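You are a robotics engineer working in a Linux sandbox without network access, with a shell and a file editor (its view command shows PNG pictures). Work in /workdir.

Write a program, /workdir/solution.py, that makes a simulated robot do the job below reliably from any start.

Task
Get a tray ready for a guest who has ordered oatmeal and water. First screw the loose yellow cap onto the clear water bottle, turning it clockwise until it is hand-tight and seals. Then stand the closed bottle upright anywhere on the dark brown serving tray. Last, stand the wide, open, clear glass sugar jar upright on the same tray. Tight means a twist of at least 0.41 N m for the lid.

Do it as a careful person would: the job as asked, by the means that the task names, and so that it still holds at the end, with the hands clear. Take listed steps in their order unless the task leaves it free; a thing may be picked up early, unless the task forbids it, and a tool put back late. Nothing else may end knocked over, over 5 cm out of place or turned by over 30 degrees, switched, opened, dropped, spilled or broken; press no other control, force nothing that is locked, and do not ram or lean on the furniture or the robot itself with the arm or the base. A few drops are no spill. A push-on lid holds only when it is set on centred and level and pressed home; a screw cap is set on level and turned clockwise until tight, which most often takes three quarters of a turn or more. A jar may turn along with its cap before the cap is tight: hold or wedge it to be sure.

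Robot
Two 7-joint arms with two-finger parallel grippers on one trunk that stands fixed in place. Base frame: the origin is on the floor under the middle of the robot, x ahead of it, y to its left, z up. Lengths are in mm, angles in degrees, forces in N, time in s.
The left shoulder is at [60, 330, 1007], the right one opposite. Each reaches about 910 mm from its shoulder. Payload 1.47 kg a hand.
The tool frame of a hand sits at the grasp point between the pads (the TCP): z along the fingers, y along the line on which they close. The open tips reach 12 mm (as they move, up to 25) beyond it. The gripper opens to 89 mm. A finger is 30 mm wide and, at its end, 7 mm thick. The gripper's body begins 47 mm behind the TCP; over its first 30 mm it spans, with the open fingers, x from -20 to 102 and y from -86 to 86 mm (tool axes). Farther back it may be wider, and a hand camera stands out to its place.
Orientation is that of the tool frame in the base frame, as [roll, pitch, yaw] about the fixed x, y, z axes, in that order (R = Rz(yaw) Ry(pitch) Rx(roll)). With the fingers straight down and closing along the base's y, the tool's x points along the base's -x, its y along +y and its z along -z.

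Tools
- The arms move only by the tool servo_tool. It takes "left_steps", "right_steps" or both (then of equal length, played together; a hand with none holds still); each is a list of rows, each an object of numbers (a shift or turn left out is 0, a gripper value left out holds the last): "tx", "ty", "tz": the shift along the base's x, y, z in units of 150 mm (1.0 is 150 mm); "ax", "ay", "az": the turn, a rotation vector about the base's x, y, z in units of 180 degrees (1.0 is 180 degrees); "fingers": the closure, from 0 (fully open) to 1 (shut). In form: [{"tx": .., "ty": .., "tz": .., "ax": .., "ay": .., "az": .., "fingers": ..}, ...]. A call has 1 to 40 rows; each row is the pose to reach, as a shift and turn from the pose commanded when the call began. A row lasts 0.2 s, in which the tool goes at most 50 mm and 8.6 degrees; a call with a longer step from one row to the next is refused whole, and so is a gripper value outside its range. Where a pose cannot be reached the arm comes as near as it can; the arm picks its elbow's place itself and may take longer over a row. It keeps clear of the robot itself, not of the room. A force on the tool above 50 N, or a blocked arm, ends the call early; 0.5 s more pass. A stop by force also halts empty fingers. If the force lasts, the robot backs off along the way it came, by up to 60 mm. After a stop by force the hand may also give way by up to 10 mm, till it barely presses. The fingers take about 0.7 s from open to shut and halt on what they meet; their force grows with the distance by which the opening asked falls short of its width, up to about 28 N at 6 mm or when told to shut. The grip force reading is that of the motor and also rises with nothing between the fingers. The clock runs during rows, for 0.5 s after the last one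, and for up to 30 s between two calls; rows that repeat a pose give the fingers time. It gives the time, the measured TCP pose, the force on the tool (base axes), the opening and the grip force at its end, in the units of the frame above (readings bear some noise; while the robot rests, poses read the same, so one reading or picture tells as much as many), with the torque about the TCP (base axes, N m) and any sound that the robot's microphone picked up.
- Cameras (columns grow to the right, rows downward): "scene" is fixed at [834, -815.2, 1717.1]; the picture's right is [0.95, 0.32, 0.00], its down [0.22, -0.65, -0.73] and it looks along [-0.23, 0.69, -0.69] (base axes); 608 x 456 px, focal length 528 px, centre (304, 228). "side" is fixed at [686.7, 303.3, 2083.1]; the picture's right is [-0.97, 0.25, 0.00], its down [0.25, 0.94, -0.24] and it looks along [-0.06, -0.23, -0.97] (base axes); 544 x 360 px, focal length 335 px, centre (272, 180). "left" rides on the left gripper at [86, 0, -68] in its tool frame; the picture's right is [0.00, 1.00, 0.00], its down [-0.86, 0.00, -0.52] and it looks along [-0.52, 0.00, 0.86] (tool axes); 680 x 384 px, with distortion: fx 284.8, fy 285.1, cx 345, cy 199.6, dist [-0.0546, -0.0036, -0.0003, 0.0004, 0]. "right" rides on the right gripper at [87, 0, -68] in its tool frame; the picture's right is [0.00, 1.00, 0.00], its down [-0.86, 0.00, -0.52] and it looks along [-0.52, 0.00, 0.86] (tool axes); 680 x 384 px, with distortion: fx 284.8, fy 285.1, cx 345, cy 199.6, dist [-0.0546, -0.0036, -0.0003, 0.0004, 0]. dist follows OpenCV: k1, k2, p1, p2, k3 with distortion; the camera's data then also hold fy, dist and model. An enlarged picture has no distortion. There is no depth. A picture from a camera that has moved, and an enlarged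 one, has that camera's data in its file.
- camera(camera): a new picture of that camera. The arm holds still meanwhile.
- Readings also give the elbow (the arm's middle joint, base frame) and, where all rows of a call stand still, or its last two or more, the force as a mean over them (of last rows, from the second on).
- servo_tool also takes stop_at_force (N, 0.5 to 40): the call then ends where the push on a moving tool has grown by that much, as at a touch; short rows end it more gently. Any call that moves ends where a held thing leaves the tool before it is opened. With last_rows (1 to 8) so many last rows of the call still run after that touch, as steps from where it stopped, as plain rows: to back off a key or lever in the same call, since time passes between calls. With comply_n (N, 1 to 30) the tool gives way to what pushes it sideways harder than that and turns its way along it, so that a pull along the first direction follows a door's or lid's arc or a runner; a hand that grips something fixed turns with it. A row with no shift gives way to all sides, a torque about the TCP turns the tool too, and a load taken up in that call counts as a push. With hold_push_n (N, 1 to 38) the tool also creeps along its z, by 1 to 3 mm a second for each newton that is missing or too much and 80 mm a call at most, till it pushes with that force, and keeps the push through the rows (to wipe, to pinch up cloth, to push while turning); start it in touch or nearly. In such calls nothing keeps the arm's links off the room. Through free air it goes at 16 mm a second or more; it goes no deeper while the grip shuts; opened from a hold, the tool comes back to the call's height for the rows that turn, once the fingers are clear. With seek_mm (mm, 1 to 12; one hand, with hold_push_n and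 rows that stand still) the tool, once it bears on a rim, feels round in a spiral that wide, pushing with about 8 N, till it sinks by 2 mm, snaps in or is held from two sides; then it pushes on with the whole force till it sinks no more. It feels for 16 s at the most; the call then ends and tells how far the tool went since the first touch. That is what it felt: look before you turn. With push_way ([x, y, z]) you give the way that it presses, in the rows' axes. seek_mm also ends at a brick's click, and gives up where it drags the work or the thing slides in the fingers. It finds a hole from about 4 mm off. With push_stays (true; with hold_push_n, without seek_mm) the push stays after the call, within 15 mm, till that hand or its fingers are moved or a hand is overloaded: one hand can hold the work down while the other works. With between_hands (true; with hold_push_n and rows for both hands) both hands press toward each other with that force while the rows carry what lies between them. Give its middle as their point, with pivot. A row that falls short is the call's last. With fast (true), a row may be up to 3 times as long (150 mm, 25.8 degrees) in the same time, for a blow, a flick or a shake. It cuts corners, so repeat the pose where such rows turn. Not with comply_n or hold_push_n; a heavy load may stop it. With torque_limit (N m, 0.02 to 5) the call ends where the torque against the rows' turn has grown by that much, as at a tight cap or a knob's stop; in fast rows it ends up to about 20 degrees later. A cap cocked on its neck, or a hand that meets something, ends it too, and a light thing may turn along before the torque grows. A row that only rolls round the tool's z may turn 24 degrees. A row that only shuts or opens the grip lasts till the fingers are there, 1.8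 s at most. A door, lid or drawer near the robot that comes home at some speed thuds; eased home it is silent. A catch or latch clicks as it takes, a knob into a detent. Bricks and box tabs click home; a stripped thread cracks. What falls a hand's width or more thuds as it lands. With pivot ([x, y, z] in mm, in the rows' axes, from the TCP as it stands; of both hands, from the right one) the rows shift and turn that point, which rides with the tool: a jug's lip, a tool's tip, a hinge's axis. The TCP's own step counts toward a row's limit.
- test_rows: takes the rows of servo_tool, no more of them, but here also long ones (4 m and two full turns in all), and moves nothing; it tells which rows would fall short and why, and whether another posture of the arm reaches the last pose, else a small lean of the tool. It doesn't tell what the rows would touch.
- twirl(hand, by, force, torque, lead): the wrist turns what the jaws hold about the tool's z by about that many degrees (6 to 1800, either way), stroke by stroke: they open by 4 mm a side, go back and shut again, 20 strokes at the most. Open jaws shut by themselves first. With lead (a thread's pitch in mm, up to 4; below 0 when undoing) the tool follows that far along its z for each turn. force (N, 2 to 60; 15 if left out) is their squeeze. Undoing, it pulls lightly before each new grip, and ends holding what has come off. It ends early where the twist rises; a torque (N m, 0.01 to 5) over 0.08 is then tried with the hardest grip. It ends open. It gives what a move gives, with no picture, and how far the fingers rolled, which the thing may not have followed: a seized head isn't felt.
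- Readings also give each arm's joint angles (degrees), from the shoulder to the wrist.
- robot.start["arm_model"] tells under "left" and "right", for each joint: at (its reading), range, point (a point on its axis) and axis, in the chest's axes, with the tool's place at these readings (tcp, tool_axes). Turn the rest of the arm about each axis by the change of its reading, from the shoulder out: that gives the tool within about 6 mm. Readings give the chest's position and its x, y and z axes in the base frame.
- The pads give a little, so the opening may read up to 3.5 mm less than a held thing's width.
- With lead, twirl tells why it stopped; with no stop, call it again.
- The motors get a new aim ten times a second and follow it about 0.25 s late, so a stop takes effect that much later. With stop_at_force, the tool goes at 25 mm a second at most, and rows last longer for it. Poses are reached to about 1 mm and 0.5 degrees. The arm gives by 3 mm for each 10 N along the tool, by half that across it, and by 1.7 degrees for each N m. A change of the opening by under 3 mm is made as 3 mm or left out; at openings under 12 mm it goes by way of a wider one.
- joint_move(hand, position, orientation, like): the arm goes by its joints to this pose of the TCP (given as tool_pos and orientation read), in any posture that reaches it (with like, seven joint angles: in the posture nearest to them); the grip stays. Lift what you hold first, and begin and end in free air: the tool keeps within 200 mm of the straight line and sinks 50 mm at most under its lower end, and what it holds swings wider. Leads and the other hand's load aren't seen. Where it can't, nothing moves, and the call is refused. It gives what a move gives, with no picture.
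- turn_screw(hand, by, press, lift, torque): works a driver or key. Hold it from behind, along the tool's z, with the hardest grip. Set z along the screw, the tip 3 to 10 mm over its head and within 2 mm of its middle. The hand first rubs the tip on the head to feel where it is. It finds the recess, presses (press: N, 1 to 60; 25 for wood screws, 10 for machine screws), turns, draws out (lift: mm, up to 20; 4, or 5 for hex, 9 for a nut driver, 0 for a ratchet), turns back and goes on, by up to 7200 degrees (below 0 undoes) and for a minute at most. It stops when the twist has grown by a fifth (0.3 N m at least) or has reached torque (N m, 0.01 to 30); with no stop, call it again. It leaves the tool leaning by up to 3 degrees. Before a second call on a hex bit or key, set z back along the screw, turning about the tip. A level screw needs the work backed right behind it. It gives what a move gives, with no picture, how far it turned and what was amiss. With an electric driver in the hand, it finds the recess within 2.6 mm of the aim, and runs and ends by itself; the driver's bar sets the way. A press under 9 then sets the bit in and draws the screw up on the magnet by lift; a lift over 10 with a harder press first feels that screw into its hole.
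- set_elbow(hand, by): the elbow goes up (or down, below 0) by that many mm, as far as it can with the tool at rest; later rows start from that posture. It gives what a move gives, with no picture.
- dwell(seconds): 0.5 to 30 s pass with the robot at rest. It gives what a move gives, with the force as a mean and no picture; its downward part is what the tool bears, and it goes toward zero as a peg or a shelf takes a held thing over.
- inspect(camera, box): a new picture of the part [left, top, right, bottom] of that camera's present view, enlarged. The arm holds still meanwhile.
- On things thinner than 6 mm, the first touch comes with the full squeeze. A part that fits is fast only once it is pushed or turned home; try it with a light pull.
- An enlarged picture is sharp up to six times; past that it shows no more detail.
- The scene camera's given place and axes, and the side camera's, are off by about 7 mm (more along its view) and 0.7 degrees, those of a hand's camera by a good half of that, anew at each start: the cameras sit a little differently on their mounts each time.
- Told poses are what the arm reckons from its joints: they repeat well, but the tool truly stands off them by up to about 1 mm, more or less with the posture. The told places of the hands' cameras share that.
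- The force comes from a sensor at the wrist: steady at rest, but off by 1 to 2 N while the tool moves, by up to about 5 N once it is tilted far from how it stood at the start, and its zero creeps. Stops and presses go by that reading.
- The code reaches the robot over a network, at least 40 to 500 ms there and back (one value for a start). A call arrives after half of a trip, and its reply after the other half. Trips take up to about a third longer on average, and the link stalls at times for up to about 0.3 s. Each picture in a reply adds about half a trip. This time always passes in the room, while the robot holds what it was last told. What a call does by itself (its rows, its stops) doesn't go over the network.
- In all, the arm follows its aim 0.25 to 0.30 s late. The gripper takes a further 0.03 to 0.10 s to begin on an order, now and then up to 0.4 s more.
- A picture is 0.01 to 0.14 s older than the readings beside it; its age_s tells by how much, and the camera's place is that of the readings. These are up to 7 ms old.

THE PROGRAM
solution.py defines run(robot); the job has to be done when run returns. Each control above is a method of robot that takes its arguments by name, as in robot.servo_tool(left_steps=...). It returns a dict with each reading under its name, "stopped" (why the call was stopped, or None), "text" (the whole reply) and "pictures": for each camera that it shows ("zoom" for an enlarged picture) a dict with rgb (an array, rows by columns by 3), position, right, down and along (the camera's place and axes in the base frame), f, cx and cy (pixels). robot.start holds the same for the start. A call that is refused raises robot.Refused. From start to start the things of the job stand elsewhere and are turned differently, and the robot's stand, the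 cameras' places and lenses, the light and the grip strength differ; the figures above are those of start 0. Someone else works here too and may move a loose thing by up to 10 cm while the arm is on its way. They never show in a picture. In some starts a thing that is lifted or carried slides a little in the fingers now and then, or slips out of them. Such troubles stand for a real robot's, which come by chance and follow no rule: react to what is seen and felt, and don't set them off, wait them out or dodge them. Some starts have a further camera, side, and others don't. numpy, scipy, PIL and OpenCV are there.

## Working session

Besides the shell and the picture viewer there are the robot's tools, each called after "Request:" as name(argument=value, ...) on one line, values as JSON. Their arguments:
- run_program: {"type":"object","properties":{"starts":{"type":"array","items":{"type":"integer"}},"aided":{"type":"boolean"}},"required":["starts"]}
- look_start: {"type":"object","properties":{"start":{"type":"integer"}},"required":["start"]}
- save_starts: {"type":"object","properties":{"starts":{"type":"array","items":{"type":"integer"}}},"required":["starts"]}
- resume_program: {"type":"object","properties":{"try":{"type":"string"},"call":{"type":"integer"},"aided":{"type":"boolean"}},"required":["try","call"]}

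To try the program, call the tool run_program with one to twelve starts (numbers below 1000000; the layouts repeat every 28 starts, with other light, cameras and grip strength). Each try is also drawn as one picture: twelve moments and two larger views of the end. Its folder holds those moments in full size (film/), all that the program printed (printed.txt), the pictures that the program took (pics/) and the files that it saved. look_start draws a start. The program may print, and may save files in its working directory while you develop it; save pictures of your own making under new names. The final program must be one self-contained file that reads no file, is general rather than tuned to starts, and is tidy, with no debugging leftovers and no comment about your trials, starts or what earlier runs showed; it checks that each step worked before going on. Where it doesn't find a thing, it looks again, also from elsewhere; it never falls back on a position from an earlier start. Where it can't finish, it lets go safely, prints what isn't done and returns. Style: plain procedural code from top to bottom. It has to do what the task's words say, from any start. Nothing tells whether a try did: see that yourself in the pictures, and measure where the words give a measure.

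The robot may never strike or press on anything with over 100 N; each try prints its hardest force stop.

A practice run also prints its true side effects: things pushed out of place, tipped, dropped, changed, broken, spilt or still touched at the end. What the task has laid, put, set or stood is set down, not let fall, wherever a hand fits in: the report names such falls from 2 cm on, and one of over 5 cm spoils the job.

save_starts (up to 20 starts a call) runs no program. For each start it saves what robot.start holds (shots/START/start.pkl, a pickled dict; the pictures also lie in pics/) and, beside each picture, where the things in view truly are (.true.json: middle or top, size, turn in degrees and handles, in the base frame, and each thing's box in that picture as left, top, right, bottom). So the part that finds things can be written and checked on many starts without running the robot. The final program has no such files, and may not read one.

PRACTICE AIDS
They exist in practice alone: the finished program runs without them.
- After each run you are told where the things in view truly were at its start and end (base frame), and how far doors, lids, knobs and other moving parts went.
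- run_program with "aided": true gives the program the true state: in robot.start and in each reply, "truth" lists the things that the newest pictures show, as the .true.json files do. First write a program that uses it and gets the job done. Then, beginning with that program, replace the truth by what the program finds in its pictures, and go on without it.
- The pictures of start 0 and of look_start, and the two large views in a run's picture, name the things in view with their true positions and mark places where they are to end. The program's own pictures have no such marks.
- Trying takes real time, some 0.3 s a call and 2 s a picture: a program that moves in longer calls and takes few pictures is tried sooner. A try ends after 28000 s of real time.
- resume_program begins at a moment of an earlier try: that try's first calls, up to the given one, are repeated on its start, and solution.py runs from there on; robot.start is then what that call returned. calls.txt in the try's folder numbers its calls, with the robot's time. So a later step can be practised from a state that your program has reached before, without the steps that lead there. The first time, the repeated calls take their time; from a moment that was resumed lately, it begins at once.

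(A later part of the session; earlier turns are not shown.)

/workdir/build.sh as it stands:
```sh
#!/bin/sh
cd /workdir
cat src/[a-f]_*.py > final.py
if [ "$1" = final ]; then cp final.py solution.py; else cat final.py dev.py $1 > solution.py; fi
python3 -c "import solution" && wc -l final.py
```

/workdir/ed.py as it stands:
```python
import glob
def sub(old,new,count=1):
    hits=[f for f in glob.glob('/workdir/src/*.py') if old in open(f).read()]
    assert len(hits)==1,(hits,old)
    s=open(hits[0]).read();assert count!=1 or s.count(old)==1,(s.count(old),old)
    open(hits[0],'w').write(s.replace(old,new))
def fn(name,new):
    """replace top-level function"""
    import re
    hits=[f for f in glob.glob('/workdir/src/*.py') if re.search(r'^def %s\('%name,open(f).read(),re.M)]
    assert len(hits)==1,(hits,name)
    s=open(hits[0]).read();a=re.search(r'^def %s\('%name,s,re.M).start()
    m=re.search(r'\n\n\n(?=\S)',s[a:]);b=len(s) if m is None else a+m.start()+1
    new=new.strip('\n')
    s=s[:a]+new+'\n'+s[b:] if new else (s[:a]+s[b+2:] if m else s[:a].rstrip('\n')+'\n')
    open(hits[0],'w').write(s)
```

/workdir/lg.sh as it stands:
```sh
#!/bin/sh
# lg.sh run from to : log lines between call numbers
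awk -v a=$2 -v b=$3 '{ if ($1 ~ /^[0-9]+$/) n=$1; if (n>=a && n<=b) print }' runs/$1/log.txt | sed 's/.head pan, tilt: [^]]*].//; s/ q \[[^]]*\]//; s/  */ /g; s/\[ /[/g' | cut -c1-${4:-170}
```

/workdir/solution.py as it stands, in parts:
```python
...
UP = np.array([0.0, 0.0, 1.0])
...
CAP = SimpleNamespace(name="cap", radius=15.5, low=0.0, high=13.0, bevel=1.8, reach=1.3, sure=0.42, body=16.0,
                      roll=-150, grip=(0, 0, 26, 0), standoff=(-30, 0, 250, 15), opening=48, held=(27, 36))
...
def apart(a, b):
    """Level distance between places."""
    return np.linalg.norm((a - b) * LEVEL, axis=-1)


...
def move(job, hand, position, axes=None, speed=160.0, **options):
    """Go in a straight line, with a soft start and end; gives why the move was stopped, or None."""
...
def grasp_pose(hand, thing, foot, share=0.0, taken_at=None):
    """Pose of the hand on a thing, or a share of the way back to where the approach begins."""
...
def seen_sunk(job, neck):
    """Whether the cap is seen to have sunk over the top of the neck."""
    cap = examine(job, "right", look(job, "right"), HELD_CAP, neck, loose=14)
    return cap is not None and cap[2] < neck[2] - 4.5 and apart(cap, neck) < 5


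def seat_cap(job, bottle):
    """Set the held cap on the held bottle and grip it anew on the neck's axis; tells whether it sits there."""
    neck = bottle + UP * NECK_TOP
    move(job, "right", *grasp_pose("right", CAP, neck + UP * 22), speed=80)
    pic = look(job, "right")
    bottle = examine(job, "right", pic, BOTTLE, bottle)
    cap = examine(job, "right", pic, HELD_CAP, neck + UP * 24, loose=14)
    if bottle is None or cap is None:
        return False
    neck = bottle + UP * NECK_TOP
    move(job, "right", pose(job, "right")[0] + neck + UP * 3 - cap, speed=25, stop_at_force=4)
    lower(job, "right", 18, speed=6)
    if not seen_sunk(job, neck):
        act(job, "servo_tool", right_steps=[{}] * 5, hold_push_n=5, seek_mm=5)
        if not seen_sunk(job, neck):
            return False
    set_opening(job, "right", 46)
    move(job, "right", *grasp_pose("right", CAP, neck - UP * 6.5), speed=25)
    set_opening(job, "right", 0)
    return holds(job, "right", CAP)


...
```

```bash
cd /workdir && ./lg.sh 026_start26 170 186 200; echo; ./lg.sh 026_start26 110 126 150; echo;  ./lg.sh 026_start264 90 160 130 | grep -v "go_above"
```

```text
170 t255 screw_on/seat_cap/move R [555.9 -22.6 1101.9] F [0.6 -0.4 -0.1] Mz -0.02 w 31.2 28.4 
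 TRUE lid [557. -22. 1073. 0.] yaw -175.0
171 t258 seat_cap/lower/move R [556.3 -22.3 1096.7] F [0.5 -0.7 -0.2] Mz -0.01 w 31.2 28.3 ['stopped in row 9 (right hand): TOUCH']
173 SEE seen_sunk right cap ok q 0.63 [556.7 -21.8 1070.7] exp [0.8 0.8 -2.7] err [-0.3 0.2 -1.3]
 TRUE lid [556. -27. 1066. 1.] yaw -177.0
174 t276 close_bottle/screw_on/seat_cap R [555.2 -26.9 1090.6] F [-0.1 3.1 3.5] Mz -0.01 w 31.2 27.7 ['the right tool went since the first touch: [-0.3, -4.4, 0.3]']
176 SEE seen_sunk right cap ok q 0.60 [555.6 -26.4 1064.5] exp [-0.3 -3.7 -8.9] err [-0.4 0.6 -1.5]
 TRUE lid [557. -24. 1066. 1.] yaw -177.0
177 t279 screw_on/seat_cap/set_opening R [555.4 -25.4 1090.4] F [0.2 -0.6 -0.2] Mz -0.02 w 46.4 0.0 
178 t280 screw_on/seat_cap/move R [556.6 -26.9 1090.1] F [0.6 -0.6 -0.4] Mz -0.01 w 46.4 0.0 
179 t282 screw_on/seat_cap/set_opening R [556.2 -25.5 1090.5] F [0.5 2.1 1. ] Mz -0.01 w 31.2 28.0 
 TRUE lid [557. -24. 1063. 1.] yaw -85.0
180 t298 close_bottle/screw_on/tighten R [556.6 -22.9 1087.1] F [0.3 -0.2 -0.4] Mz -0.01 w 47.2 0.1 ['fingers rolled: 261.0', 'strokes: 3', 'stopped: the twist at the wrist rose to the torque asked fo
181 t300 screw_on/tighten/set_opening R [556.6 -22.9 1087.2] F [0.2 -0.5 -0.1] Mz 0.0 w 31.2 28.7 
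182 t301 close_bottle/screw_on/tighten R [556.5 -22.9 1087.3] F [0.3 -0.6 -0.3] Mz 0.16 w 31.2 28.0 
183 t302 close_bottle/screw_on/tighten R [556.4 -23. 1087.2] F [0. -1. -0.5] Mz 0.32 w 31.2 28.2 
184 t303 close_bottle/screw_on/tighten R [556.2 -23.1 1087.2] F [0.1 -1.1 -0.4] Mz 0.55 w 31.2 27.7 
185 t305 close_bottle/set_opening R [556.1 -23.1 1087.2] F [0.7 -0.5 -0.5] Mz 0.0 w 47.6 0.0 
186 t307 close_bottle/rise/move R [556.5 -23. 1127.1] F [0.3 -0.5 -0.4] Mz -0.01 w 47.6 0.0 

110 t157 take/grasp/move L [554.8 -20.8 959.2] F [0. 0.6 -0.1] Mz -0.06 w 88.8 0.1 
111 t159 take/grasp/set_opening L [554.7 -21.2 960.6] F [-2.1 0.3 2.7] Mz -0.04 w 59.6 27.9 
 TRUE lid [541. -263. 860. 0.] yaw 163.0
112 t163 close_bottle/screw_on/move R [535.3 -236.4 896.6] F [0.3 -0.3 -0.4] Mz 0.0 w 0.0 22.3 ['stopped in row 13 (right hand): the held thing left t
 TRUE lid [540. -268. 860. 0.] yaw 163.0
113 t164 close_bottle/set_opening R [535. -236.5 896.4] F [0.3 -0.1 -0.4] Mz -0.01 w 48.0 0.0 
114 t167 close_bottle/rise/move R [535.3 -236.3 936.9] F [0.1 -0.3 -0.6] Mz 0.0 w 48.0 0.1 
115 t170 close_bottle/park/go_above R [535.3 -236.5 1225.5] F [-0.4 -0.1 -0.4] Mz -0.03 w 48.0 0.1 
116 t172 close_bottle/park/go_above R [486. -440.3 1225.2] F [0. 0.3 -0.1] Mz -0.03 w 48.0 0.0 
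117 t173 close_bottle/release/set_opening L [554.7 -21.1 960.5] F [0.1 0.5 -0.2] Mz -0.06 w 88.8 0.1 
118 t176 close_bottle/release/move L [493.5 22.4 1038.1] F [0.3 0.3 -0.6] Mz -0.07 w 88.8 0.1 
119 t178 close_bottle/release/move L [432.4 66. 1115.5] F [0.4 0.4 -0.3] Mz -0.07 w 88.8 0.1 
120 t181 close_bottle/park/go_above L [432.6 66.1 1225.5] F [0. 0.3 -0.2] Mz -0.02 w 88.8 0.1 
121 t182 close_bottle/park/go_above L [555.5 401.7 1225.5] F [0.4 0.5 -0.5] Mz -0.03 w 88.8 0.1 
122 t184 close_bottle/search/go_above R [466.2 -21.2 1225.2] F [-0.3 -0.1 -0.2] Mz -0.03 w 48.0 0.1 
124 SEE search right open bottle ok q 0.61 [557. -20.6 860.4] exp [0.5 -0.7 0. ] err [1. 2.4 0.4]
125 t187 find_cap/search/go_above R [444.8 -235.7 1225.7] F [-0.1 0. -0.1] Mz -0.02 w 48.0 0.0 

90 t132 take/grasp/set_opening L [539.6 3.7 955.7] F [0. 0.4 0.3] Mz -0.06 w 61.2 27.1 
 TRUE lid [532. -178. 865. 1.] yaw 171.0
91 t136 close_bottle/screw_on/move R [531.7 -177.5 891.6] F [0.2 0.1 -0.3] Mz 0.02 w 31.2 27.5 
92 t138 close_bottle/screw_on/move R [533.3 -135.8 965.4] F [0.2 0. -0.1] Mz 0.01 w 0.0 22.7 ['stopped in row 6 (right hand): the 
93 t139 close_bottle/set_opening R [533.4 -135.6 965.4] F [0. 0. -0.2] Mz 0.02 w 48.4 0.0 
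94 t141 close_bottle/rise/move R [533.4 -135.8 1005.5] F [0. 0.1 0. ] Mz 0.02 w 48.4 0.2 
97 t148 close_bottle/release/set_opening L [539.3 4. 955.7] F [0.1 0.5 0.4] Mz -0.06 w 88.8 0.0 
98 t151 close_bottle/release/move L [477.2 46.5 1033.1] F [0.3 0.3 0.3] Mz -0.05 w 88.8 0.1 
99 t153 close_bottle/release/move L [415.3 88.3 1110.2] F [0.2 0.2 0.3] Mz -0.03 w 88.8 0.0 
104 SEE search right open bottle ok q 0.61 [541.4 4.7 855.9] exp [0.8 -1.4 0. ] err [0.4 1.7 -0.1]
107 SEE search right cap ok q 0.42 [566.7 -159.9 855.9] exp [-0.8 -2.1 0. ] err [34.7 18.1 -9.1]
110 SEE find_cap right cap ok q 0.49 [567.6 -160.8 855.9] exp [0.8 -0.9 0. ] err [35.6 17.2 -9.1]
111 t168 fetch_cap/grasp/set_opening R [566.4 -159.2 1221.2] F [-0.4 0. -0.5] Mz 0.0 w 48.4 0.1 
112 t173 fetch_cap/grasp/move R [539.2 -171.2 1131.6] F [-0.3 0.1 -0.4] Mz 0.0 w 48.4 0.1 
114 SEE grasp right cap ok q 0.69 [568.5 -163.2 855.9] exp [0.9 -2.4 0. ] err [36.5 14.8 -9.1]
115 t176 fetch_cap/grasp/move R [551.7 -169. 1032.1] F [0. -0.2 0.1] Mz 0.03 w 48.4 0.1 
117 SEE grasp right cap ok q 0.70 [568.2 -163.4 855.9] exp [-0.3 -0.2 0. ] err [36.2 14.6 -9.1]
118 t178 fetch_cap/grasp/move R [559.5 -165.9 956.9] F [0.6 0.2 0.2] Mz 0.01 w 48.4 0.0 
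120 SEE grasp right cap ok q 0.69 [567.6 -163.3 855.9] exp [-0.5 0.1 0. ] err [35.6 14.7 -9.1]
121 t183 fetch_cap/grasp/move R [567.4 -162.8 885.7] F [0.1 0. -0.2] Mz 0.02 w 48.4 0.1 
122 t186 grasp/lower/move R [567.5 -163.2 878.6] F [0.1 0. 0.7] Mz 0.01 w 48.4 0.1 ['stopped in row 10 (right hand): TOUCH']
123 t187 fetch_cap/grasp/move R [567.5 -163. 881.5] F [0. 0.1 -0.4] Mz 0.02 w 48.4 0.1 
 TRUE lid [566. -163. 856. 180.] yaw -28.0
124 t188 fetch_cap/grasp/set_opening R [567.5 -163. 881.5] F [0.5 0.3 0. ] Mz 0.02 w 31.6 28.2 
 TRUE lid [566. -163. 860. 180.] yaw -28.0
125 t190 carry/rise/move R [567.2 -163.3 886. ] F [0. 0.1 -0.2] Mz 0.02 w 31.6 28.1 
 TRUE lid [567. -163. 866. 180.] yaw -28.0
126 t191 fetch_cap/carry/move R [567.9 -163.4 891.7] F [0. 0. 0.2] Mz 0.02 w 31.6 28.1 
 TRUE lid [534. -163. 865. 180.] yaw -27.0
127 t194 fetch_cap/carry/move R [535.1 -163.1 891.4] F [0.4 -0.1 -0.6] Mz 0.02 w 31.6 27.7 
 TRUE lid [527. -255. 865. 180.] yaw -37.0
128 t198 fetch_cap/carry/move R [528.5 -255.7 891.4] F [0. 0.1 -0.5] Mz 0.01 w 31.6 27.4 
 TRUE lid [522. -347. 866. 180.] yaw -49.0
129 t203 fetch_cap/carry/move R [523.2 -347.9 891.7] F [0. 0. -0.4] Mz 0.02 w 31.6 28.2 
 TRUE lid [516. -439. 865. 180.] yaw -60.0
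130 t208 fetch_cap/carry/move R [516.6 -439.7 891.7] F [-0.1 0.1 -0.2] Mz 0.01 w 31.6 28.1 
131 t212 fetch_cap/turn_over/move R [516.8 -439.6 891.5] F [0.2 -0.3 -0.5] Mz 0.01 w 31.6 27.4 
 TRUE lid [517. -438. 856. 180.] yaw -106.0
132 t214 turn_over/lower/move R [516.8 -439.8 881.8] F [0.3 0. -0.1] Mz 0.01 w 31.6 27.8 ['stopped in row 8 (right hand): TOUCH']
133 t215 fetch_cap/turn_over/set_opening R [516.8 -439.8 881.8] F [0.2 0. -0.2] Mz 0.01 w 41.6 0.2 
134 t217 turn_over/rise/move R [516.7 -439.5 887.8] F [-0.1 0.1 -0.4] Mz 0.01 w 41.6 0.0 
135 t221 fetch_cap/turn_over/move R [516.6 -454.1 893.2] F [-0.2 -0.4 1.4] Mz 0.0 w 41.6 0.1 
136 t224 fetch_cap/turn_over/move R [516.7 -453.3 882.1] F [0. -0.9 1.2] Mz 0.04 w 41.6 0.0 
137 t225 fetch_cap/turn_over/set_opening R [516.7 -453.3 882.3] F [-0.1 -0.9 1.3] Mz 0.0 w 31.6 28.0 
 TRUE lid [517. -438. 870. 180.] yaw -107.0
138 t226 turn_over/rise/move R [516.7 -453.5 896.2] F [-0.1 -1. 0.6] Mz 0.01 w 31.6 28.0 
 TRUE lid [516. -440. 859. 92.] yaw -174.0
139 t233 fetch_cap/turn_over/move R [516.5 -419.4 893. ] F [0.6 -0.1 -0.2] Mz -0.05 w 31.6 27.6 
 TRUE lid [516. -440. 852. 92.] yaw -174.0
140 t235 turn_over/lower/move R [516. -419.7 886. ] F [0.3 0.4 0.4] Mz -0.01 w 31.6 27.6 ['stopped in row 10 (right hand): TOUCH']
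 TRUE lid [521. -440. 855. 90.] yaw 0.0
141 t237 fetch_cap/turn_over/set_opening R [516. -419.7 886. ] F [0.2 0.2 0. ] Mz -0.01 w 41.6 0.1 
142 t239 turn_over/rise/move R [516.5 -419.9 931.1] F [0.2 0.2 -0.4] Mz -0.01 w 41.6 0.1 
143 t241 turn_over/topple/move R [516.5 -474.1 935.6] F [0.3 0.3 0. ] Mz 0.01 w 41.6 0.0 
144 t243 turn_over/topple/set_opening R [516.5 -474. 935.5] F [0.3 0.3 0.3] Mz 0.01 w 0.0 14.8 
145 t246 turn_over/topple/move R [516.4 -474.3 897.6] F [0.2 0.1 0. ] Mz 0.02 w 0.0 15.2 
 TRUE lid [524. -426. 856. 0.] yaw 78.0
146 t249 turn_over/topple/move R [516.7 -432.4 911.1] F [0.3 0.2 0.1] Mz 0.01 w 0.0 14.8 
147 t253 topple/rise/move R [516.7 -432.1 1011.1] F [0.4 0.2 0.1] Mz 0.01 w 0.0 14.8 
148 t254 turn_over/topple/set_opening R [516.7 -432. 1011.3] F [0.4 0.4 -0.1] Mz 0.0 w 48.4 0.0 
152 SEE search right open bottle ok q 0.60 [541.9 4.9 855.7] exp [1.1 -1.8 0. ] err [0.9 1.9 -0.3]
155 SEE search right cap ok q 0.43 [525.7 -426.2 855.7] exp [-0.2 -0.2 0. ] err [1.7 -0.2 -0.3]
158 SEE find_cap right cap ok q 0.67 [526.4 -425.3 855.7] exp [0.7 0.9 0. ] err [2.4 0.7 -0.3]
159 t268 fetch_cap/grasp/set_opening R [525.8 -426.2 1220.7] F [0. -0.3 -0.5] Mz 0.02 w 48.4 0.0 
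160 t273 fetch_cap/grasp/move R [496.6 -419.1 1131.2] F [-0.1 0.3 -0.5] Mz 0.0 w 48.4 0.1 
```

```bash
cd /workdir && cat > e6.py <<'E'
from ed import *
sub('cap[2] < neck[2] - 4.5 and apart(cap, neck) < 5','cap[2] < neck[2] - 5 and apart(cap, neck) < 8')
sub('''    move(job, "right", *grasp_pose("right", CAP, neck - UP * 6.5), speed=25)
''','''    for _ in range(2):
        move(job, "right", *grasp_pose("right", CAP, neck - UP * 6.5), speed=25)
''')
E
python3 e6.py && ./build.sh final && python3 -c "import solution" && awk 'length>120' solution.py | wc -l; python3 -m pyflakes solution.py 2>&1 | head; grep -nE "pickle|open\(|truth|_log" solution.py; cp solution.py sol_027.py; cp -r src src_027; python3 -c "print([s%28 for s in (504,534,563,593,622,652,681,711,740,770,801,832)])"
```

```text
801 final.py
0
python3.13: No module named pyflakes
[0, 2, 3, 5, 6, 8, 9, 11, 12, 14, 17, 20]
```

Request:
run_program(starts=[504,534,563,593,622,652,681,711,740,770,801,832])

```text
start 504: the program ran to its end; ended at 514 s after 315 calls; force stops 0; side effects: none; picture: runs/027_start504/film.png
truly, at the start (base frame, mm): water bottle middle [677.0, -16.0, 973.0], turned -176.0 degrees; serving tray middle [692.0, 259.0, 876.0], turned 87.0 degrees; brown sugar jar middle [736.0, -426.0, 992.0], turned -146.0 degrees; lid middle [556.0, -116.0, 873.0], turned 179.0 degrees; foam bowl middle [749.0, -200.0, 1043.0], turned -6.0 degrees; foam bowl middle [749.0, -200.0, 1036.0], turned -6.0 degrees; foam bowl middle [749.0, -200.0, 1030.0], turned -6.0 degrees
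truly, at the end (base frame, mm): water bottle middle [698.0, 357.0, 981.0], turned -137.0 degrees; serving tray middle [692.0, 259.0, 876.0], turned 87.0 degrees; brown sugar jar middle [693.0, 198.0, 930.0], turned -96.0 degrees; lid middle [698.0, 357.0, 1085.0], turned -45.0 degrees; foam bowl middle [749.0, -200.0, 1043.0], turned -6.0 degrees; foam bowl middle [749.0, -200.0, 1036.0], turned -6.0 degrees; fruit rings knob middle [914.0, 394.0, 1082.0], turned to 0.0 degrees (shut 0.0, open 360.0); foam bowl middle [749.0, -200.0, 1030.0], turned -6.0 degrees; berry flakes knob middle [911.0, 229.0, 1082.0], turned to 0.0 degrees (shut 0.0, open 360.0); foam bowl middle [749.0, -200.0, 1023.0], turned -6.0 degrees; foam bowl middle [749.0, -200.0, 1017.0], turned -6.0 degrees; foam bowl middle [749.0, -200.0, 1010.0], turned -6.0 degrees; foam bowl middle [749.0, -200.0, 1004.0], turned -6.0 degrees; foam bowl middle [749.0, -200.0, 997.0], turned -6.0 degrees; apple middle [697.0, 696.0, 1125.0], turned -148.0 degrees; foam bowl middle [749.0, -200.0, 991.0], turned -6.0 degrees
truly, parts that move: fruit rings knob turns from 0 (shut) to 360 (open) degrees: 0 at the start, 0 to 0 on the way, 0 at the end; berry flakes knob turns from 0 (shut) to 360 (open) degrees: 0 at the start, 0 to 0 on the way, 0 at the end; raisin flakes knob turns from 0 (shut) to 360 (open) degrees: 0 at the start, 0 to 0 on the way, 0 at the end; oatmeal kettle lid turns from 0 (shut) to 100 (open) degrees: -0 at the start, -0 to -0 on the way, -0 at the end; oatmeal kettle dial turns from 0 (shut) to 140 (open) degrees: 70 at the start, 70 to 70 on the way, 70 at the end
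The cap has left the fingers.
The cap has left the fingers.
The cap is tight: it bears 0.62 N m.
Done: the closed bottle and the jar stand on the tray.

start 534: the program ran to its end; ended at 367 s after 218 calls; force stops 0; side effects: none; picture: runs/027_start534/film.png
truly, at the start (base frame, mm): water bottle middle [699.0, 89.0, 981.0], turned -2.0 degrees; serving tray middle [640.0, 426.0, 884.0], turned 87.0 degrees; brown sugar jar middle [772.0, -344.0, 1000.0], turned 64.0 degrees
truly, at the end (base frame, mm): water bottle middle [647.0, 523.0, 989.0], turned 33.0 degrees; serving tray middle [640.0, 426.0, 884.0], turned 87.0 degrees; brown sugar jar middle [642.0, 365.0, 938.0], turned 123.0 degrees; lid middle [647.0, 523.0, 1093.0], turned -38.0 degrees; berry flakes knob middle [922.0, 333.0, 1090.0], turned to 0.0 degrees (shut 0.0, open 360.0); fruit rings knob middle [915.0, 498.0, 1090.0], turned to 0.0 degrees (shut 0.0, open 360.0); raisin flakes knob middle [929.0, 168.0, 1090.0], turned to 0.0 degrees (shut 0.0, open 360.0); foam bowl middle [787.0, -105.0, 1051.0], turned -3.0 degrees; foam bowl middle [787.0, -105.0, 1044.0], turned -3.0 degrees; oatmeal kettle dial middle [728.0, -689.0, 914.0], turned to 70.0 degrees (shut 0.0, open 140.0); foam bowl middle [787.0, -105.0, 1038.0], turned -3.0 degrees; foam bowl middle [787.0, -105.0, 1031.0], turned -3.0 degrees; bowl riser middle [792.0, -205.0, 910.0], turned -87.0 degrees; foam bowl middle [787.0, -105.0, 1025.0], turned -3.0 degrees; foam bowl middle [787.0, -105.0, 1018.0], turned -3.0 degrees
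truly, parts that move: berry flakes knob turns from 0 (shut) to 360 (open) degrees: 0 at the start, 0 to 0 on the way, 0 at the end; fruit rings knob turns from 0 (shut) to 360 (open) degrees: 0 at the start, 0 to 0 on the way, 0 at the end; raisin flakes knob turns from 0 (shut) to 360 (open) degrees: 0 at the start, 0 to 0 on the way, 0 at the end; oatmeal kettle dial turns from 0 (shut) to 140 (open) degrees: 70 at the start, 70 to 70 on the way, 70 at the end; oatmeal kettle lid turns from 0 (shut) to 100 (open) degrees: -0 at the start, -0 to -0 on the way, -0 at the end
The cap is tight: it bears 0.60 N m.
Done: the closed bottle and the jar stand on the tray.

start 563: the program ran to its end; ended at 493 s after 255 calls; force stops 0; side effects: none; picture: runs/027_start563/film.png
truly, at the start (base frame, mm): water bottle middle [674.0, -61.0, 972.0], turned -164.0 degrees; serving tray middle [692.0, 275.0, 874.0], turned 82.0 degrees; brown sugar jar middle [665.0, -495.0, 990.0], turned 12.0 degrees
truly, at the end (base frame, mm): water bottle middle [712.0, 370.0, 980.0], turned -131.0 degrees; serving tray middle [692.0, 275.0, 874.0], turned 82.0 degrees; brown sugar jar middle [687.0, 212.0, 928.0], turned 67.0 degrees; lid middle [712.0, 370.0, 1083.0], turned -48.0 degrees; foam bowl middle [719.0, -268.0, 1041.0], turned -12.0 degrees; apple middle [759.0, 628.0, 1124.0], turned -154.0 degrees; foam bowl middle [719.0, -268.0, 1035.0], turned -12.0 degrees; foam bowl middle [719.0, -268.0, 1028.0], turned -12.0 degrees; foam bowl middle [719.0, -268.0, 1022.0], turned -12.0 degrees; foam bowl middle [719.0, -268.0, 1015.0], turned -12.0 degrees; foam bowl middle [719.0, -268.0, 1009.0], turned -12.0 degrees; foam bowl middle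 [719.0, -268.0, 1002.0], turned -12.0 degrees; fruit rings knob middle [945.0, 306.0, 1080.0], turned to 0.0 degrees (shut 0.0, open 360.0); foam bowl middle [719.0, -268.0, 996.0], turned -12.0 degrees; foam bowl middle [719.0, -268.0, 990.0], turned -12.0 degrees; foam bowl middle [719.0, -268.0, 983.0], turned -12.0 degrees
truly, parts that move: fruit rings knob turns from 0 (shut) to 360 (open) degrees: 0 at the start, 0 to 0 on the way, 0 at the end; berry flakes knob turns from 0 (shut) to 360 (open) degrees: 0 at the start, 0 to 0 on the way, 0 at the end; raisin flakes knob turns from 0 (shut) to 360 (open) degrees: 0 at the start, 0 to 0 on the way, 0 at the end; oatmeal kettle lid turns from 0 (shut) to 100 (open) degrees: -0 at the start, -0 to -0 on the way, -0 at the end; oatmeal kettle dial turns from 0 (shut) to 140 (open) degrees: 70 at the start, 70 to 70 on the way, 70 at the end
The cap is tight: it bears 0.56 N m.
The jar slipped or touched something on its way.
The jar slipped or touched something on its way.
Done: the closed bottle and the jar stand on the tray.

start 593: the program ran to its end; ended at 375 s after 210 calls; force stops 0; side effects: none; picture: runs/027_start593/film.png
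truly, at the start (base frame, mm): water bottle middle [687.0, 12.0, 975.0], turned 53.0 degrees; serving tray middle [697.0, 374.0, 877.0], turned -10.0 degrees; brown sugar jar middle [824.0, -325.0, 993.0], turned -81.0 degrees; lid middle [590.0, -75.0, 875.0], turned -178.0 degrees; foam bowl middle [788.0, -149.0, 1044.0], turned -4.0 degrees; foam bowl middle [788.0, -149.0, 1037.0], turned -4.0 degrees; foam bowl middle [788.0, -149.0, 1031.0], turned -4.0 degrees
truly, at the end (base frame, mm): water bottle middle [793.0, 358.0, 983.0], turned 78.0 degrees; serving tray middle [697.0, 374.0, 877.0], turned -10.0 degrees; brown sugar jar middle [643.0, 383.0, 931.0], turned -20.0 degrees; lid middle [793.0, 358.0, 1086.0], turned -51.0 degrees; berry flakes knob middle [929.0, 287.0, 1083.0], turned to 0.0 degrees (shut 0.0, open 360.0); fruit rings knob middle [924.0, 452.0, 1083.0], turned to 0.0 degrees (shut 0.0, open 360.0); foam bowl middle [788.0, -149.0, 1044.0], turned -4.0 degrees; foam bowl middle [788.0, -149.0, 1037.0], turned -4.0 degrees; foam bowl middle [788.0, -149.0, 1031.0], turned -4.0 degrees; foam bowl middle [788.0, -149.0, 1025.0], turned -4.0 degrees; foam bowl middle [788.0, -149.0, 1018.0], turned -4.0 degrees; foam bowl middle [788.0, -149.0, 1012.0], turned -4.0 degrees; foam bowl middle [788.0, -149.0, 1005.0], turned -4.0 degrees; bowl riser middle [791.0, -249.0, 903.0], turned -88.0 degrees; oatmeal kettle lid middle [879.0, -727.0, 1202.0], turned to -0.0 degrees (shut 0.0, open 100.0); raisin flakes knob middle [934.0, 122.0, 1083.0], turned to 0.0 degrees (shut 0.0, open 360.0)
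truly, parts that move: berry flakes knob turns from 0 (shut) to 360 (open) degrees: 0 at the start, 0 to 0 on the way, 0 at the end; fruit rings knob turns from 0 (shut) to 360 (open) degrees: 0 at the start, 0 to 0 on the way, 0 at the end; raisin flakes knob turns from 0 (shut) to 360 (open) degrees: 0 at the start, 0 to 0 on the way, 0 at the end; oatmeal kettle dial turns from 0 (shut) to 140 (open) degrees: 70 at the start, 70 to 70 on the way, 70 at the end; oatmeal kettle lid turns from 0 (shut) to 100 (open) degrees: -0 at the start, -0 to -0 on the way, -0 at the end
The cap is tight: it bears 0.67 N m.
Done: the closed bottle and the jar stand on the tray.

start 622: the program ran to its end; ended at 478 s after 284 calls; force stops 0; side effects: none; picture: runs/027_start622/film.png
truly, at the start (base frame, mm): water bottle middle [516.0, -160.0, 962.0], turned -62.0 degrees; serving tray middle [620.0, 419.0, 865.0], turned -109.0 degrees; brown sugar jar middle [714.0, -356.0, 981.0], turned 62.0 degrees
truly, at the end (base frame, mm): water bottle middle [651.0, 511.0, 970.0], turned 2.0 degrees; serving tray middle [620.0, 419.0, 865.0], turned -109.0 degrees; brown sugar jar middle [607.0, 362.0, 919.0], turned 128.0 degrees; lid middle [651.0, 511.0, 1074.0], turned -31.0 degrees; berry flakes knob middle [879.0, 266.0, 1071.0], turned to 0.0 degrees (shut 0.0, open 360.0); fruit rings knob middle [881.0, 431.0, 1071.0], turned to 0.0 degrees (shut 0.0, open 360.0); foam bowl middle [722.0, -165.0, 1032.0], turned -6.0 degrees; foam bowl middle [722.0, -165.0, 1025.0], turned -6.0 degrees; foam bowl middle [722.0, -165.0, 1019.0], turned -6.0 degrees; foam bowl middle [722.0, -165.0, 1012.0], turned -6.0 degrees; foam bowl middle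 [722.0, -165.0, 1006.0], turned -6.0 degrees; foam bowl middle [722.0, -165.0, 1000.0], turned -6.0 degrees; foam bowl middle [722.0, -165.0, 993.0], turned -6.0 degrees; bowl riser middle [721.0, -265.0, 891.0], turned -90.0 degrees; foam bowl middle [722.0, -165.0, 987.0], turned -6.0 degrees; foam bowl middle [722.0, -165.0, 980.0], turned -6.0 degrees
truly, parts that move: berry flakes knob turns from 0 (shut) to 360 (open) degrees: 0 at the start, 0 to 0 on the way, 0 at the end; fruit rings knob turns from 0 (shut) to 360 (open) degrees: 0 at the start, 0 to 0 on the way, 0 at the end; raisin flakes knob turns from 0 (shut) to 360 (open) degrees: 0 at the start, 0 to 0 on the way, 0 at the end; oatmeal kettle lid turns from 0 (shut) to 100 (open) degrees: -0 at the start, -0 to -0 on the way, -0 at the end; oatmeal kettle dial turns from 0 (shut) to 140 (open) degrees: 70 at the start, 70 to 70 on the way, 70 at the end
The cap is tight: it bears 0.63 N m.
Done: the closed bottle and the jar stand on the tray.

start 652: the program ran to its end; ended at 399 s after 246 calls; force stops 0; side effects: none; picture: runs/027_start652/film.png
truly, at the start (base frame, mm): water bottle middle [611.0, -79.0, 973.0], turned -172.0 degrees; serving tray middle [698.0, 269.0, 875.0], turned -10.0 degrees; brown sugar jar middle [724.0, -437.0, 991.0], turned -162.0 degrees
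truly, at the end (base frame, mm): water bottle middle [793.0, 252.0, 981.0], turned -142.0 degrees; serving tray middle [698.0, 269.0, 875.0], turned -10.0 degrees; brown sugar jar middle [643.0, 274.0, 929.0], turned -102.0 degrees; lid middle [793.0, 252.0, 1084.0], turned -56.0 degrees; foam bowl middle [751.0, -243.0, 1042.0], turned -11.0 degrees; foam bowl middle [751.0, -243.0, 1036.0], turned -11.0 degrees; foam bowl middle [751.0, -243.0, 1029.0], turned -11.0 degrees; apple middle [772.0, 654.0, 1125.0], turned -153.0 degrees; foam bowl middle [751.0, -243.0, 1023.0], turned -11.0 degrees; fruit rings knob middle [964.0, 336.0, 1081.0], turned to 0.0 degrees (shut 0.0, open 360.0); foam bowl middle [751.0, -243.0, 1016.0], turned -11.0 degrees; foam bowl middle [751.0, -243.0, 1010.0], turned -11.0 degrees; foam bowl middle [751.0, -243.0, 1004.0], turned -11.0 degrees; foam bowl middle [751.0, -243.0, 997.0], turned -11.0 degrees; foam bowl middle [751.0, -243.0, 991.0], turned -11.0 degrees; berry flakes knob middle [948.0, 172.0, 1081.0], turned to 0.0 degrees (shut 0.0, open 360.0)
truly, parts that move: fruit rings knob turns from 0 (shut) to 360 (open) degrees: 0 at the start, 0 to 0 on the way, 0 at the end; berry flakes knob turns from 0 (shut) to 360 (open) degrees: 0 at the start, 0 to 0 on the way, 0 at the end; raisin flakes knob turns from 0 (shut) to 360 (open) degrees: 0 at the start, 0 to 0 on the way, 0 at the end; oatmeal kettle dial turns from 0 (shut) to 140 (open) degrees: 70 at the start, 70 to 70 on the way, 70 at the end
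The cap is tight: it bears 0.55 N m.
Done: the closed bottle and the jar stand on the tray.

start 681: the program ran to its end; ended at 504 s after 296 calls; force stops 0; side effects: none; picture: runs/027_start681/film.png
truly, at the start (base frame, mm): water bottle middle [730.0, -16.0, 974.0], turned 153.0 degrees; serving tray middle [610.0, 326.0, 877.0], turned -113.0 degrees; brown sugar jar middle [761.0, -401.0, 993.0], turned 122.0 degrees
truly, at the end (base frame, mm): water bottle middle [650.0, 415.0, 982.0], turned -170.0 degrees; serving tray middle [610.0, 326.0, 877.0], turned -113.0 degrees; brown sugar jar middle [597.0, 269.0, 931.0], turned 171.0 degrees; lid middle [650.0, 415.0, 1086.0], turned -38.0 degrees; foam bowl middle [768.0, -182.0, 1043.0], turned 1.0 degrees; foam bowl middle [768.0, -182.0, 1037.0], turned 1.0 degrees; foam bowl middle [768.0, -182.0, 1031.0], turned 1.0 degrees; fruit rings knob middle [849.0, 429.0, 1083.0], turned to 0.0 degrees (shut 0.0, open 360.0); foam bowl middle [768.0, -182.0, 1024.0], turned 1.0 degrees; foam bowl middle [768.0, -182.0, 1018.0], turned 1.0 degrees; foam bowl middle [768.0, -182.0, 1011.0], turned 1.0 degrees; apple middle [592.0, 698.0, 1126.0], turned -140.0 degrees; berry flakes knob middle [869.0, 266.0, 1083.0], turned to 0.0 degrees (shut 0.0, open 360.0); foam bowl middle [768.0, -182.0, 1005.0], turned 1.0 degrees; foam bowl middle [768.0, -182.0, 998.0], turned 1.0 degrees; foam bowl middle [768.0, -182.0, 992.0], turned 1.0 degrees
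truly, parts that move: fruit rings knob turns from 0 (shut) to 360 (open) degrees: 0 at the start, 0 to 0 on the way, 0 at the end; berry flakes knob turns from 0 (shut) to 360 (open) degrees: 0 at the start, 0 to 0 on the way, 0 at the end; raisin flakes knob turns from 0 (shut) to 360 (open) degrees: 0 at the start, 0 to 0 on the way, 0 at the end
The cap has left the fingers.
The cap slipped or touched something on its way.
The cap is tight: it bears 0.58 N m.
Done: the closed bottle and the jar stand on the tray.

start 711: the program ran to its end; ended at 173 s after 114 calls; force stops 0; side effects: none; picture: runs/027_start711/film.png
truly, at the start (base frame, mm): water bottle middle [721.0, 16.0, 966.0], turned 43.0 degrees; serving tray middle [681.0, 254.0, 868.0], turned -176.0 degrees; brown sugar jar middle [739.0, -329.0, 984.0], turned 17.0 degrees; lid middle [555.0, -69.0, 866.0], turned 178.0 degrees; foam bowl middle [747.0, -156.0, 1035.0], turned -7.0 degrees; foam bowl middle [747.0, -156.0, 1029.0], turned -7.0 degrees; foam bowl middle [747.0, -156.0, 1022.0], turned -7.0 degrees; foam bowl middle [747.0, -156.0, 1016.0], turned -7.0 degrees; foam bowl middle [747.0, -156.0, 1009.0], turned -7.0 degrees; foam bowl middle [747.0, -156.0, 1003.0], turned -7.0 degrees; foam bowl middle [747.0, -156.0, 997.0], turned -7.0 degrees; foam bowl middle [747.0, -156.0, 990.0], turned -7.0 degrees; foam bowl middle [747.0, -156.0, 984.0], turned -7.0 degrees; foam bowl middle [747.0, -156.0, 977.0], turned -7.0 degrees; foam bowl middle [747.0, -156.0, 971.0], turned -7.0 degrees; foam bowl middle [747.0, -156.0, 965.0], turned -7.0 degrees
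truly, at the end (base frame, mm): water bottle middle [559.0, -30.0, 966.0], turned 33.0 degrees; serving tray middle [681.0, 254.0, 868.0], turned -176.0 degrees; brown sugar jar middle [739.0, -329.0, 984.0], turned 17.0 degrees; foam bowl middle [747.0, -156.0, 1035.0], turned -7.0 degrees; foam bowl middle [747.0, -156.0, 1029.0], turned -7.0 degrees; foam bowl middle [747.0, -156.0, 1022.0], turned -7.0 degrees; foam bowl middle [747.0, -156.0, 1016.0], turned -7.0 degrees; foam bowl middle [747.0, -156.0, 1009.0], turned -7.0 degrees; foam bowl middle [747.0, -156.0, 1003.0], turned -7.0 degrees; foam bowl middle [747.0, -156.0, 997.0], turned -7.0 degrees; foam bowl middle [747.0, -156.0, 990.0], turned -7.0 degrees; foam bowl middle [747.0, -156.0, 984.0], turned -7.0 degrees; foam bowl middle [747.0, -156.0, 977.0], turned -7.0 degrees; foam bowl middle [747.0, -156.0, 971.0], turned -7.0 degrees; bowl riser middle [743.0, -256.0, 894.0], turned -92.0 degrees; foam bowl middle [747.0, -156.0, 965.0], turned -7.0 degrees
truly, parts that move: berry flakes knob turns from 0 (shut) to 360 (open) degrees: 0 at the start, 0 to 0 on the way, 0 at the end; fruit rings knob turns from 0 (shut) to 360 (open) degrees: 0 at the start, 0 to 0 on the way, 0 at the end; oatmeal kettle dial turns from 0 (shut) to 140 (open) degrees: 70 at the start, 70 to 70 on the way, 70 at the end
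The cap has left the fingers.
Not done: screw the cap onto the bottle, stand the bottle on the tray, stand the jar on the tray. Reason: the cap is not to be seen standing on the counter.

start 740: the program ran to its end; ended at 596 s after 370 calls; force stops 0; side effects: none; picture: runs/027_start740/film.png
truly, at the start (base frame, mm): water bottle middle [533.0, -214.0, 979.0], turned 95.0 degrees; serving tray middle [644.0, 235.0, 881.0], turned -98.0 degrees; brown sugar jar middle [673.0, -445.0, 998.0], turned -64.0 degrees; lid middle [527.0, -119.0, 879.0], turned 178.0 degrees
truly, at the end (base frame, mm): water bottle middle [664.0, 330.0, 987.0], turned 136.0 degrees; serving tray middle [644.0, 235.0, 881.0], turned -98.0 degrees; brown sugar jar middle [641.0, 171.0, 936.0], turned -14.0 degrees; lid middle [664.0, 330.0, 1091.0], turned -108.0 degrees; foam bowl middle [719.0, -207.0, 1048.0], turned -8.0 degrees; fruit rings knob middle [896.0, 384.0, 1088.0], turned to 0.0 degrees (shut 0.0, open 360.0); foam bowl middle [719.0, -207.0, 1042.0], turned -8.0 degrees; foam bowl middle [719.0, -207.0, 1035.0], turned -8.0 degrees; berry flakes knob middle [889.0, 219.0, 1088.0], turned to 0.0 degrees (shut 0.0, open 360.0); foam bowl middle [719.0, -207.0, 1029.0], turned -8.0 degrees; foam bowl middle [719.0, -207.0, 1022.0], turned -8.0 degrees; foam bowl middle [719.0, -207.0, 1016.0], turned -8.0 degrees; foam bowl middle [719.0, -207.0, 1010.0], turned -8.0 degrees; apple middle [684.0, 690.0, 1131.0], turned -149.0 degrees; foam bowl middle [719.0, -207.0, 1003.0], turned -8.0 degrees; foam bowl middle [719.0, -207.0, 997.0], turned -8.0 degrees
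truly, parts that move: fruit rings knob turns from 0 (shut) to 360 (open) degrees: 0 at the start, 0 to 0 on the way, 0 at the end; berry flakes knob turns from 0 (shut) to 360 (open) degrees: 0 at the start, 0 to 0 on the way, 0 at the end; raisin flakes knob turns from 0 (shut) to 360 (open) degrees: 0 at the start, 0 to 0 on the way, 0 at the end; oatmeal kettle lid turns from 0 (shut) to 100 (open) degrees: -0 at the start, -0 to -0 on the way, -0 at the end; oatmeal kettle dial turns from 0 (shut) to 140 (open) degrees: 70 at the start, 70 to 70 on the way, 70 at the end
The open bottle slipped or touched something on its way.
The open bottle slipped or touched something on its way.
The cap has left the fingers.
The cap is tight: it bears 0.61 N m.
Done: the closed bottle and the jar stand on the tray.

start 770: the program ran to its end; ended at 435 s after 221 calls; force stops 0; side effects: none; picture: runs/027_start770/film.png
truly, at the start (base frame, mm): water bottle middle [755.0, 96.0, 966.0], turned -82.0 degrees; serving tray middle [671.0, 460.0, 868.0], turned -69.0 degrees; brown sugar jar middle [812.0, -323.0, 984.0], turned 161.0 degrees
truly, at the end (base frame, mm): water bottle middle [639.0, 550.0, 974.0], turned -44.0 degrees; serving tray middle [671.0, 460.0, 868.0], turned -69.0 degrees; brown sugar jar middle [700.0, 401.0, 922.0], turned -135.0 degrees; lid middle [639.0, 550.0, 1077.0], turned -33.0 degrees; berry flakes knob middle [915.0, 332.0, 1074.0], turned to 0.0 degrees (shut 0.0, open 360.0); fruit rings knob middle [905.0, 496.0, 1074.0], turned to 0.0 degrees (shut 0.0, open 360.0); raisin flakes knob middle [925.0, 167.0, 1074.0], turned to 0.0 degrees (shut 0.0, open 360.0); foam bowl middle [788.0, -109.0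, 1035.0], turned -2.0 degrees; foam bowl middle [788.0, -109.0, 1029.0], turned -2.0 degrees; foam bowl middle [788.0, -109.0, 1022.0], turned -2.0 degrees; foam bowl middle [788.0, -109.0, 1016.0], turned -2.0 degrees; bowl riser middle [794.0, -209.0, 894.0], turned -86.0 degrees; foam bowl middle [788.0, -109.0, 1009.0], turned -2.0 degrees; foam bowl middle [788.0, -109.0, 1003.0], turned -2.0 degrees; oatmeal kettle dial middle [739.0, -693.0, 898.0], turned to 70.0 degrees (shut 0.0, open 140.0); foam bowl middle [788.0, -109.0, 996.0], turned -2.0 degrees
truly, parts that move: berry flakes knob turns from 0 (shut) to 360 (open) degrees: 0 at the start, 0 to 0 on the way, 0 at the end; fruit rings knob turns from 0 (shut) to 360 (open) degrees: 0 at the start, 0 to 0 on the way, 0 at the end; raisin flakes knob turns from 0 (shut) to 360 (open) degrees: 0 at the start, 0 to 0 on the way, 0 at the end; oatmeal kettle dial turns from 0 (shut) to 140 (open) degrees: 70 at the start, 70 to 70 on the way, 70 at the end; oatmeal kettle lid turns from 0 (shut) to 100 (open) degrees: -0 at the start, -0 to -0 on the way, -0 at the end
The cap is tight: it bears 0.63 N m.
Done: the closed bottle and the jar stand on the tray.

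start 801: the program ran to its end; ended at 438 s after 253 calls; force stops 0; side effects: none; picture: runs/027_start801/film.png
truly, at the start (base frame, mm): water bottle middle [562.0, 52.0, 966.0], turned 70.0 degrees; serving tray middle [695.0, 365.0, 868.0], turned 43.0 degrees; brown sugar jar middle [783.0, -353.0, 984.0], turned 169.0 degrees
truly, at the end (base frame, mm): water bottle middle [767.0, 432.0, 974.0], turned 113.0 degrees; serving tray middle [695.0, 365.0, 868.0], turned 43.0 degrees; brown sugar jar middle [655.0, 324.0, 922.0], turned -133.0 degrees; lid middle [767.0, 432.0, 1077.0], turned -43.0 degrees; berry flakes knob middle [928.0, 322.0, 1074.0], turned to 0.0 degrees (shut 0.0, open 360.0); oatmeal kettle lid middle [873.0, -692.0, 1193.0], turned to -0.0 degrees (shut 0.0, open 100.0); fruit rings knob middle [924.0, 487.0, 1074.0], turned to 0.0 degrees (shut 0.0, open 360.0); raisin flakes knob middle [932.0, 157.0, 1074.0], turned to 0.0 degrees (shut 0.0, open 360.0); foam bowl middle [784.0, -114.0, 1035.0], turned -4.0 degrees; foam bowl middle [784.0, -114.0, 1028.0], turned -4.0 degrees; foam bowl middle [784.0, -114.0, 1022.0], turned -4.0 degrees; foam bowl middle [784.0, -114.0, 1016.0], turned -4.0 degrees; oatmeal kettle dial middle [714.0, -695.0, 898.0], turned to 70.0 degrees (shut 0.0, open 140.0); bowl riser middle [787.0, -214.0, 894.0], turned -89.0 degrees; foam bowl middle [784.0, -114.0, 1009.0], turned -4.0 degrees; foam bowl middle [784.0, -114.0, 1003.0], turned -4.0 degrees
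truly, parts that move: berry flakes knob turns from 0 (shut) to 360 (open) degrees: 0 at the start, 0 to 0 on the way, 0 at the end; fruit rings knob turns from 0 (shut) to 360 (open) degrees: 0 at the start, 0 to 0 on the way, 0 at the end; raisin flakes knob turns from 0 (shut) to 360 (open) degrees: 0 at the start, 0 to 0 on the way, 0 at the end; oatmeal kettle lid turns from 0 (shut) to 100 (open) degrees: -0 at the start, -0 to -0 on the way, -0 at the end; oatmeal kettle dial turns from 0 (shut) to 140 (open) degrees: 70 at the start, 70 to 70 on the way, 70 at the end
The cap is tight: it bears 0.60 N m.
Done: the closed bottle and the jar stand on the tray.

start 832: the program ran to its end; ended at 362 s after 211 calls; force stops 0; side effects: none; picture: runs/027_start832/film.png
truly, at the start (base frame, mm): water bottle middle [591.0, 9.0, 970.0], turned 45.0 degrees; serving tray middle [690.0, 354.0, 873.0], turned -164.0 degrees; brown sugar jar middle [708.0, -364.0, 989.0], turned 106.0 degrees; lid middle [567.0, -106.0, 870.0], turned 177.0 degrees; foam bowl middle [758.0, -195.0, 1040.0], turned -8.0 degrees; foam bowl middle [758.0, -194.0, 1033.0], turned -8.0 degrees; foam bowl middle [758.0, -194.0, 1027.0], turned -8.0 degrees; foam bowl middle [758.0, -194.0, 1020.0], turned -8.0 degrees; foam bowl middle [758.0, -194.0, 1014.0], turned -8.0 degrees; foam bowl middle [758.0, -194.0, 1008.0], turned -8.0 degrees; foam bowl middle [758.0, -194.0, 1001.0], turned -8.0 degrees; foam bowl middle [758.0, -195.0, 995.0], turned -8.0 degrees; foam bowl middle [758.0, -195.0, 988.0], turned -8.0 degrees; foam bowl middle [758.0, -195.0, 982.0], turned -8.0 degrees; foam bowl middle [758.0, -195.0, 976.0], turned -8.0 degrees; foam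 bowl middle [758.0, -195.0, 969.0], turned -8.0 degrees
truly, at the end (base frame, mm): water bottle middle [788.0, 384.0, 978.0], turned 79.0 degrees; serving tray middle [690.0, 354.0, 873.0], turned -164.0 degrees; brown sugar jar middle [643.0, 336.0, 927.0], turned 162.0 degrees; lid middle [788.0, 384.0, 1082.0], turned -48.0 degrees; foam bowl middle [758.0, -195.0, 1040.0], turned -8.0 degrees; foam bowl middle [758.0, -194.0, 1033.0], turned -8.0 degrees; fruit rings knob middle [939.0, 395.0, 1079.0], turned to 0.0 degrees (shut 0.0, open 360.0); berry flakes knob middle [931.0, 230.0, 1079.0], turned to 0.0 degrees (shut 0.0, open 360.0); foam bowl middle [758.0, -194.0, 1027.0], turned -8.0 degrees; foam bowl middle [758.0, -194.0, 1020.0], turned -8.0 degrees; foam bowl middle [758.0, -194.0, 1014.0], turned -8.0 degrees; foam bowl middle [758.0, -194.0, 1008.0], turned -8.0 degrees; foam bowl middle [758.0, -194.0, 1001.0], turned -8.0 degrees; foam bowl middle [758.0, -194.0, 995.0], turned -8.0 degrees; apple middle [730.0, 702.0, 1122.0], turned -150.0 degrees; foam bowl middle [758.0, -195.0, 988.0], turned -8.0 degrees
truly, parts that move: fruit rings knob turns from 0 (shut) to 360 (open) degrees: 0 at the start, 0 to 0 on the way, 0 at the end; berry flakes knob turns from 0 (shut) to 360 (open) degrees: 0 at the start, 0 to 0 on the way, 0 at the end; oatmeal kettle dial turns from 0 (shut) to 140 (open) degrees: 70 at the start, 70 to 70 on the way, 70 at the end; raisin flakes knob turns from 0 (shut) to 360 (open) degrees: 0 at the start, 0 to 0 on the way, 0 at the end
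The cap is tight: it bears 0.69 N m.
Done: the closed bottle and the jar stand on the tray.
```

```bash
cd /workdir; sed -n 72,116p runs/027_start711/calls.txt | cut -c1-150; ls runs/027_start711/pics | tail -50 | grep png | tr '\n' ' '; ls runs/027_start711/film
```

```text
72 116.7 s camera
73 117.0 s inspect
74 121.1 s servo_tool
75 122.8 s servo_tool
76 126.5 s servo_tool
77 129.2 s servo_tool
78 130.9 s servo_tool
79 133.3 s servo_tool
80 137.2 s joint_move
81 138.8 s joint_move
82 140.5 s servo_tool
83 143.4 s servo_tool
84 145.6 s servo_tool
85 147.8 s joint_move
86 150.4 s joint_move
87 153.1 s joint_move
88 153.3 s camera
89 154.0 s inspect
90 156.2 s joint_move
91 156.4 s camera
92 157.1 s inspect
93 157.4 s inspect
94 157.8 s inspect
95 159.9 s joint_move
96 160.1 s camera
97 160.8 s inspect
98 161.1 s inspect
99 161.5 s inspect
100 163.8 s joint_move
101 164.0 s camera
102 164.7 s inspect
103 165.0 s inspect
104 165.4 s inspect
105 167.2 s joint_move
106 167.7 s camera
107 168.3 s inspect
108 168.6 s inspect
109 168.9 s inspect
110 171.6 s joint_move
111 171.8 s camera
112 172.5 s inspect
113 172.8 s inspect
114 173.2 s inspect
086_zoom.png 089_left.png 090_zoom.png 109_right.png 111_zoom.png 113_right.png 114_zoom.png 115_zoom.png 116_zoom.png 118_right.png 119_zoom.png 120_zoom.png 121_zoom.png 124_right.png 125_zoom.png 126_zoom.png 127_zoom.png 129_right.png 130_zoom.png 131_zoom.png 132_zoom.png 135_right.png 136_zoom.png 137_zoom.png 138_zoom.png 00_0s.png
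01_13s.png
02_38s.png
03_49s.png
04_62s.png
05_74s.png
06_94s.png
07_108s.png
08_121s.png
09_137s.png
10_161s.png
11_173s.png
```

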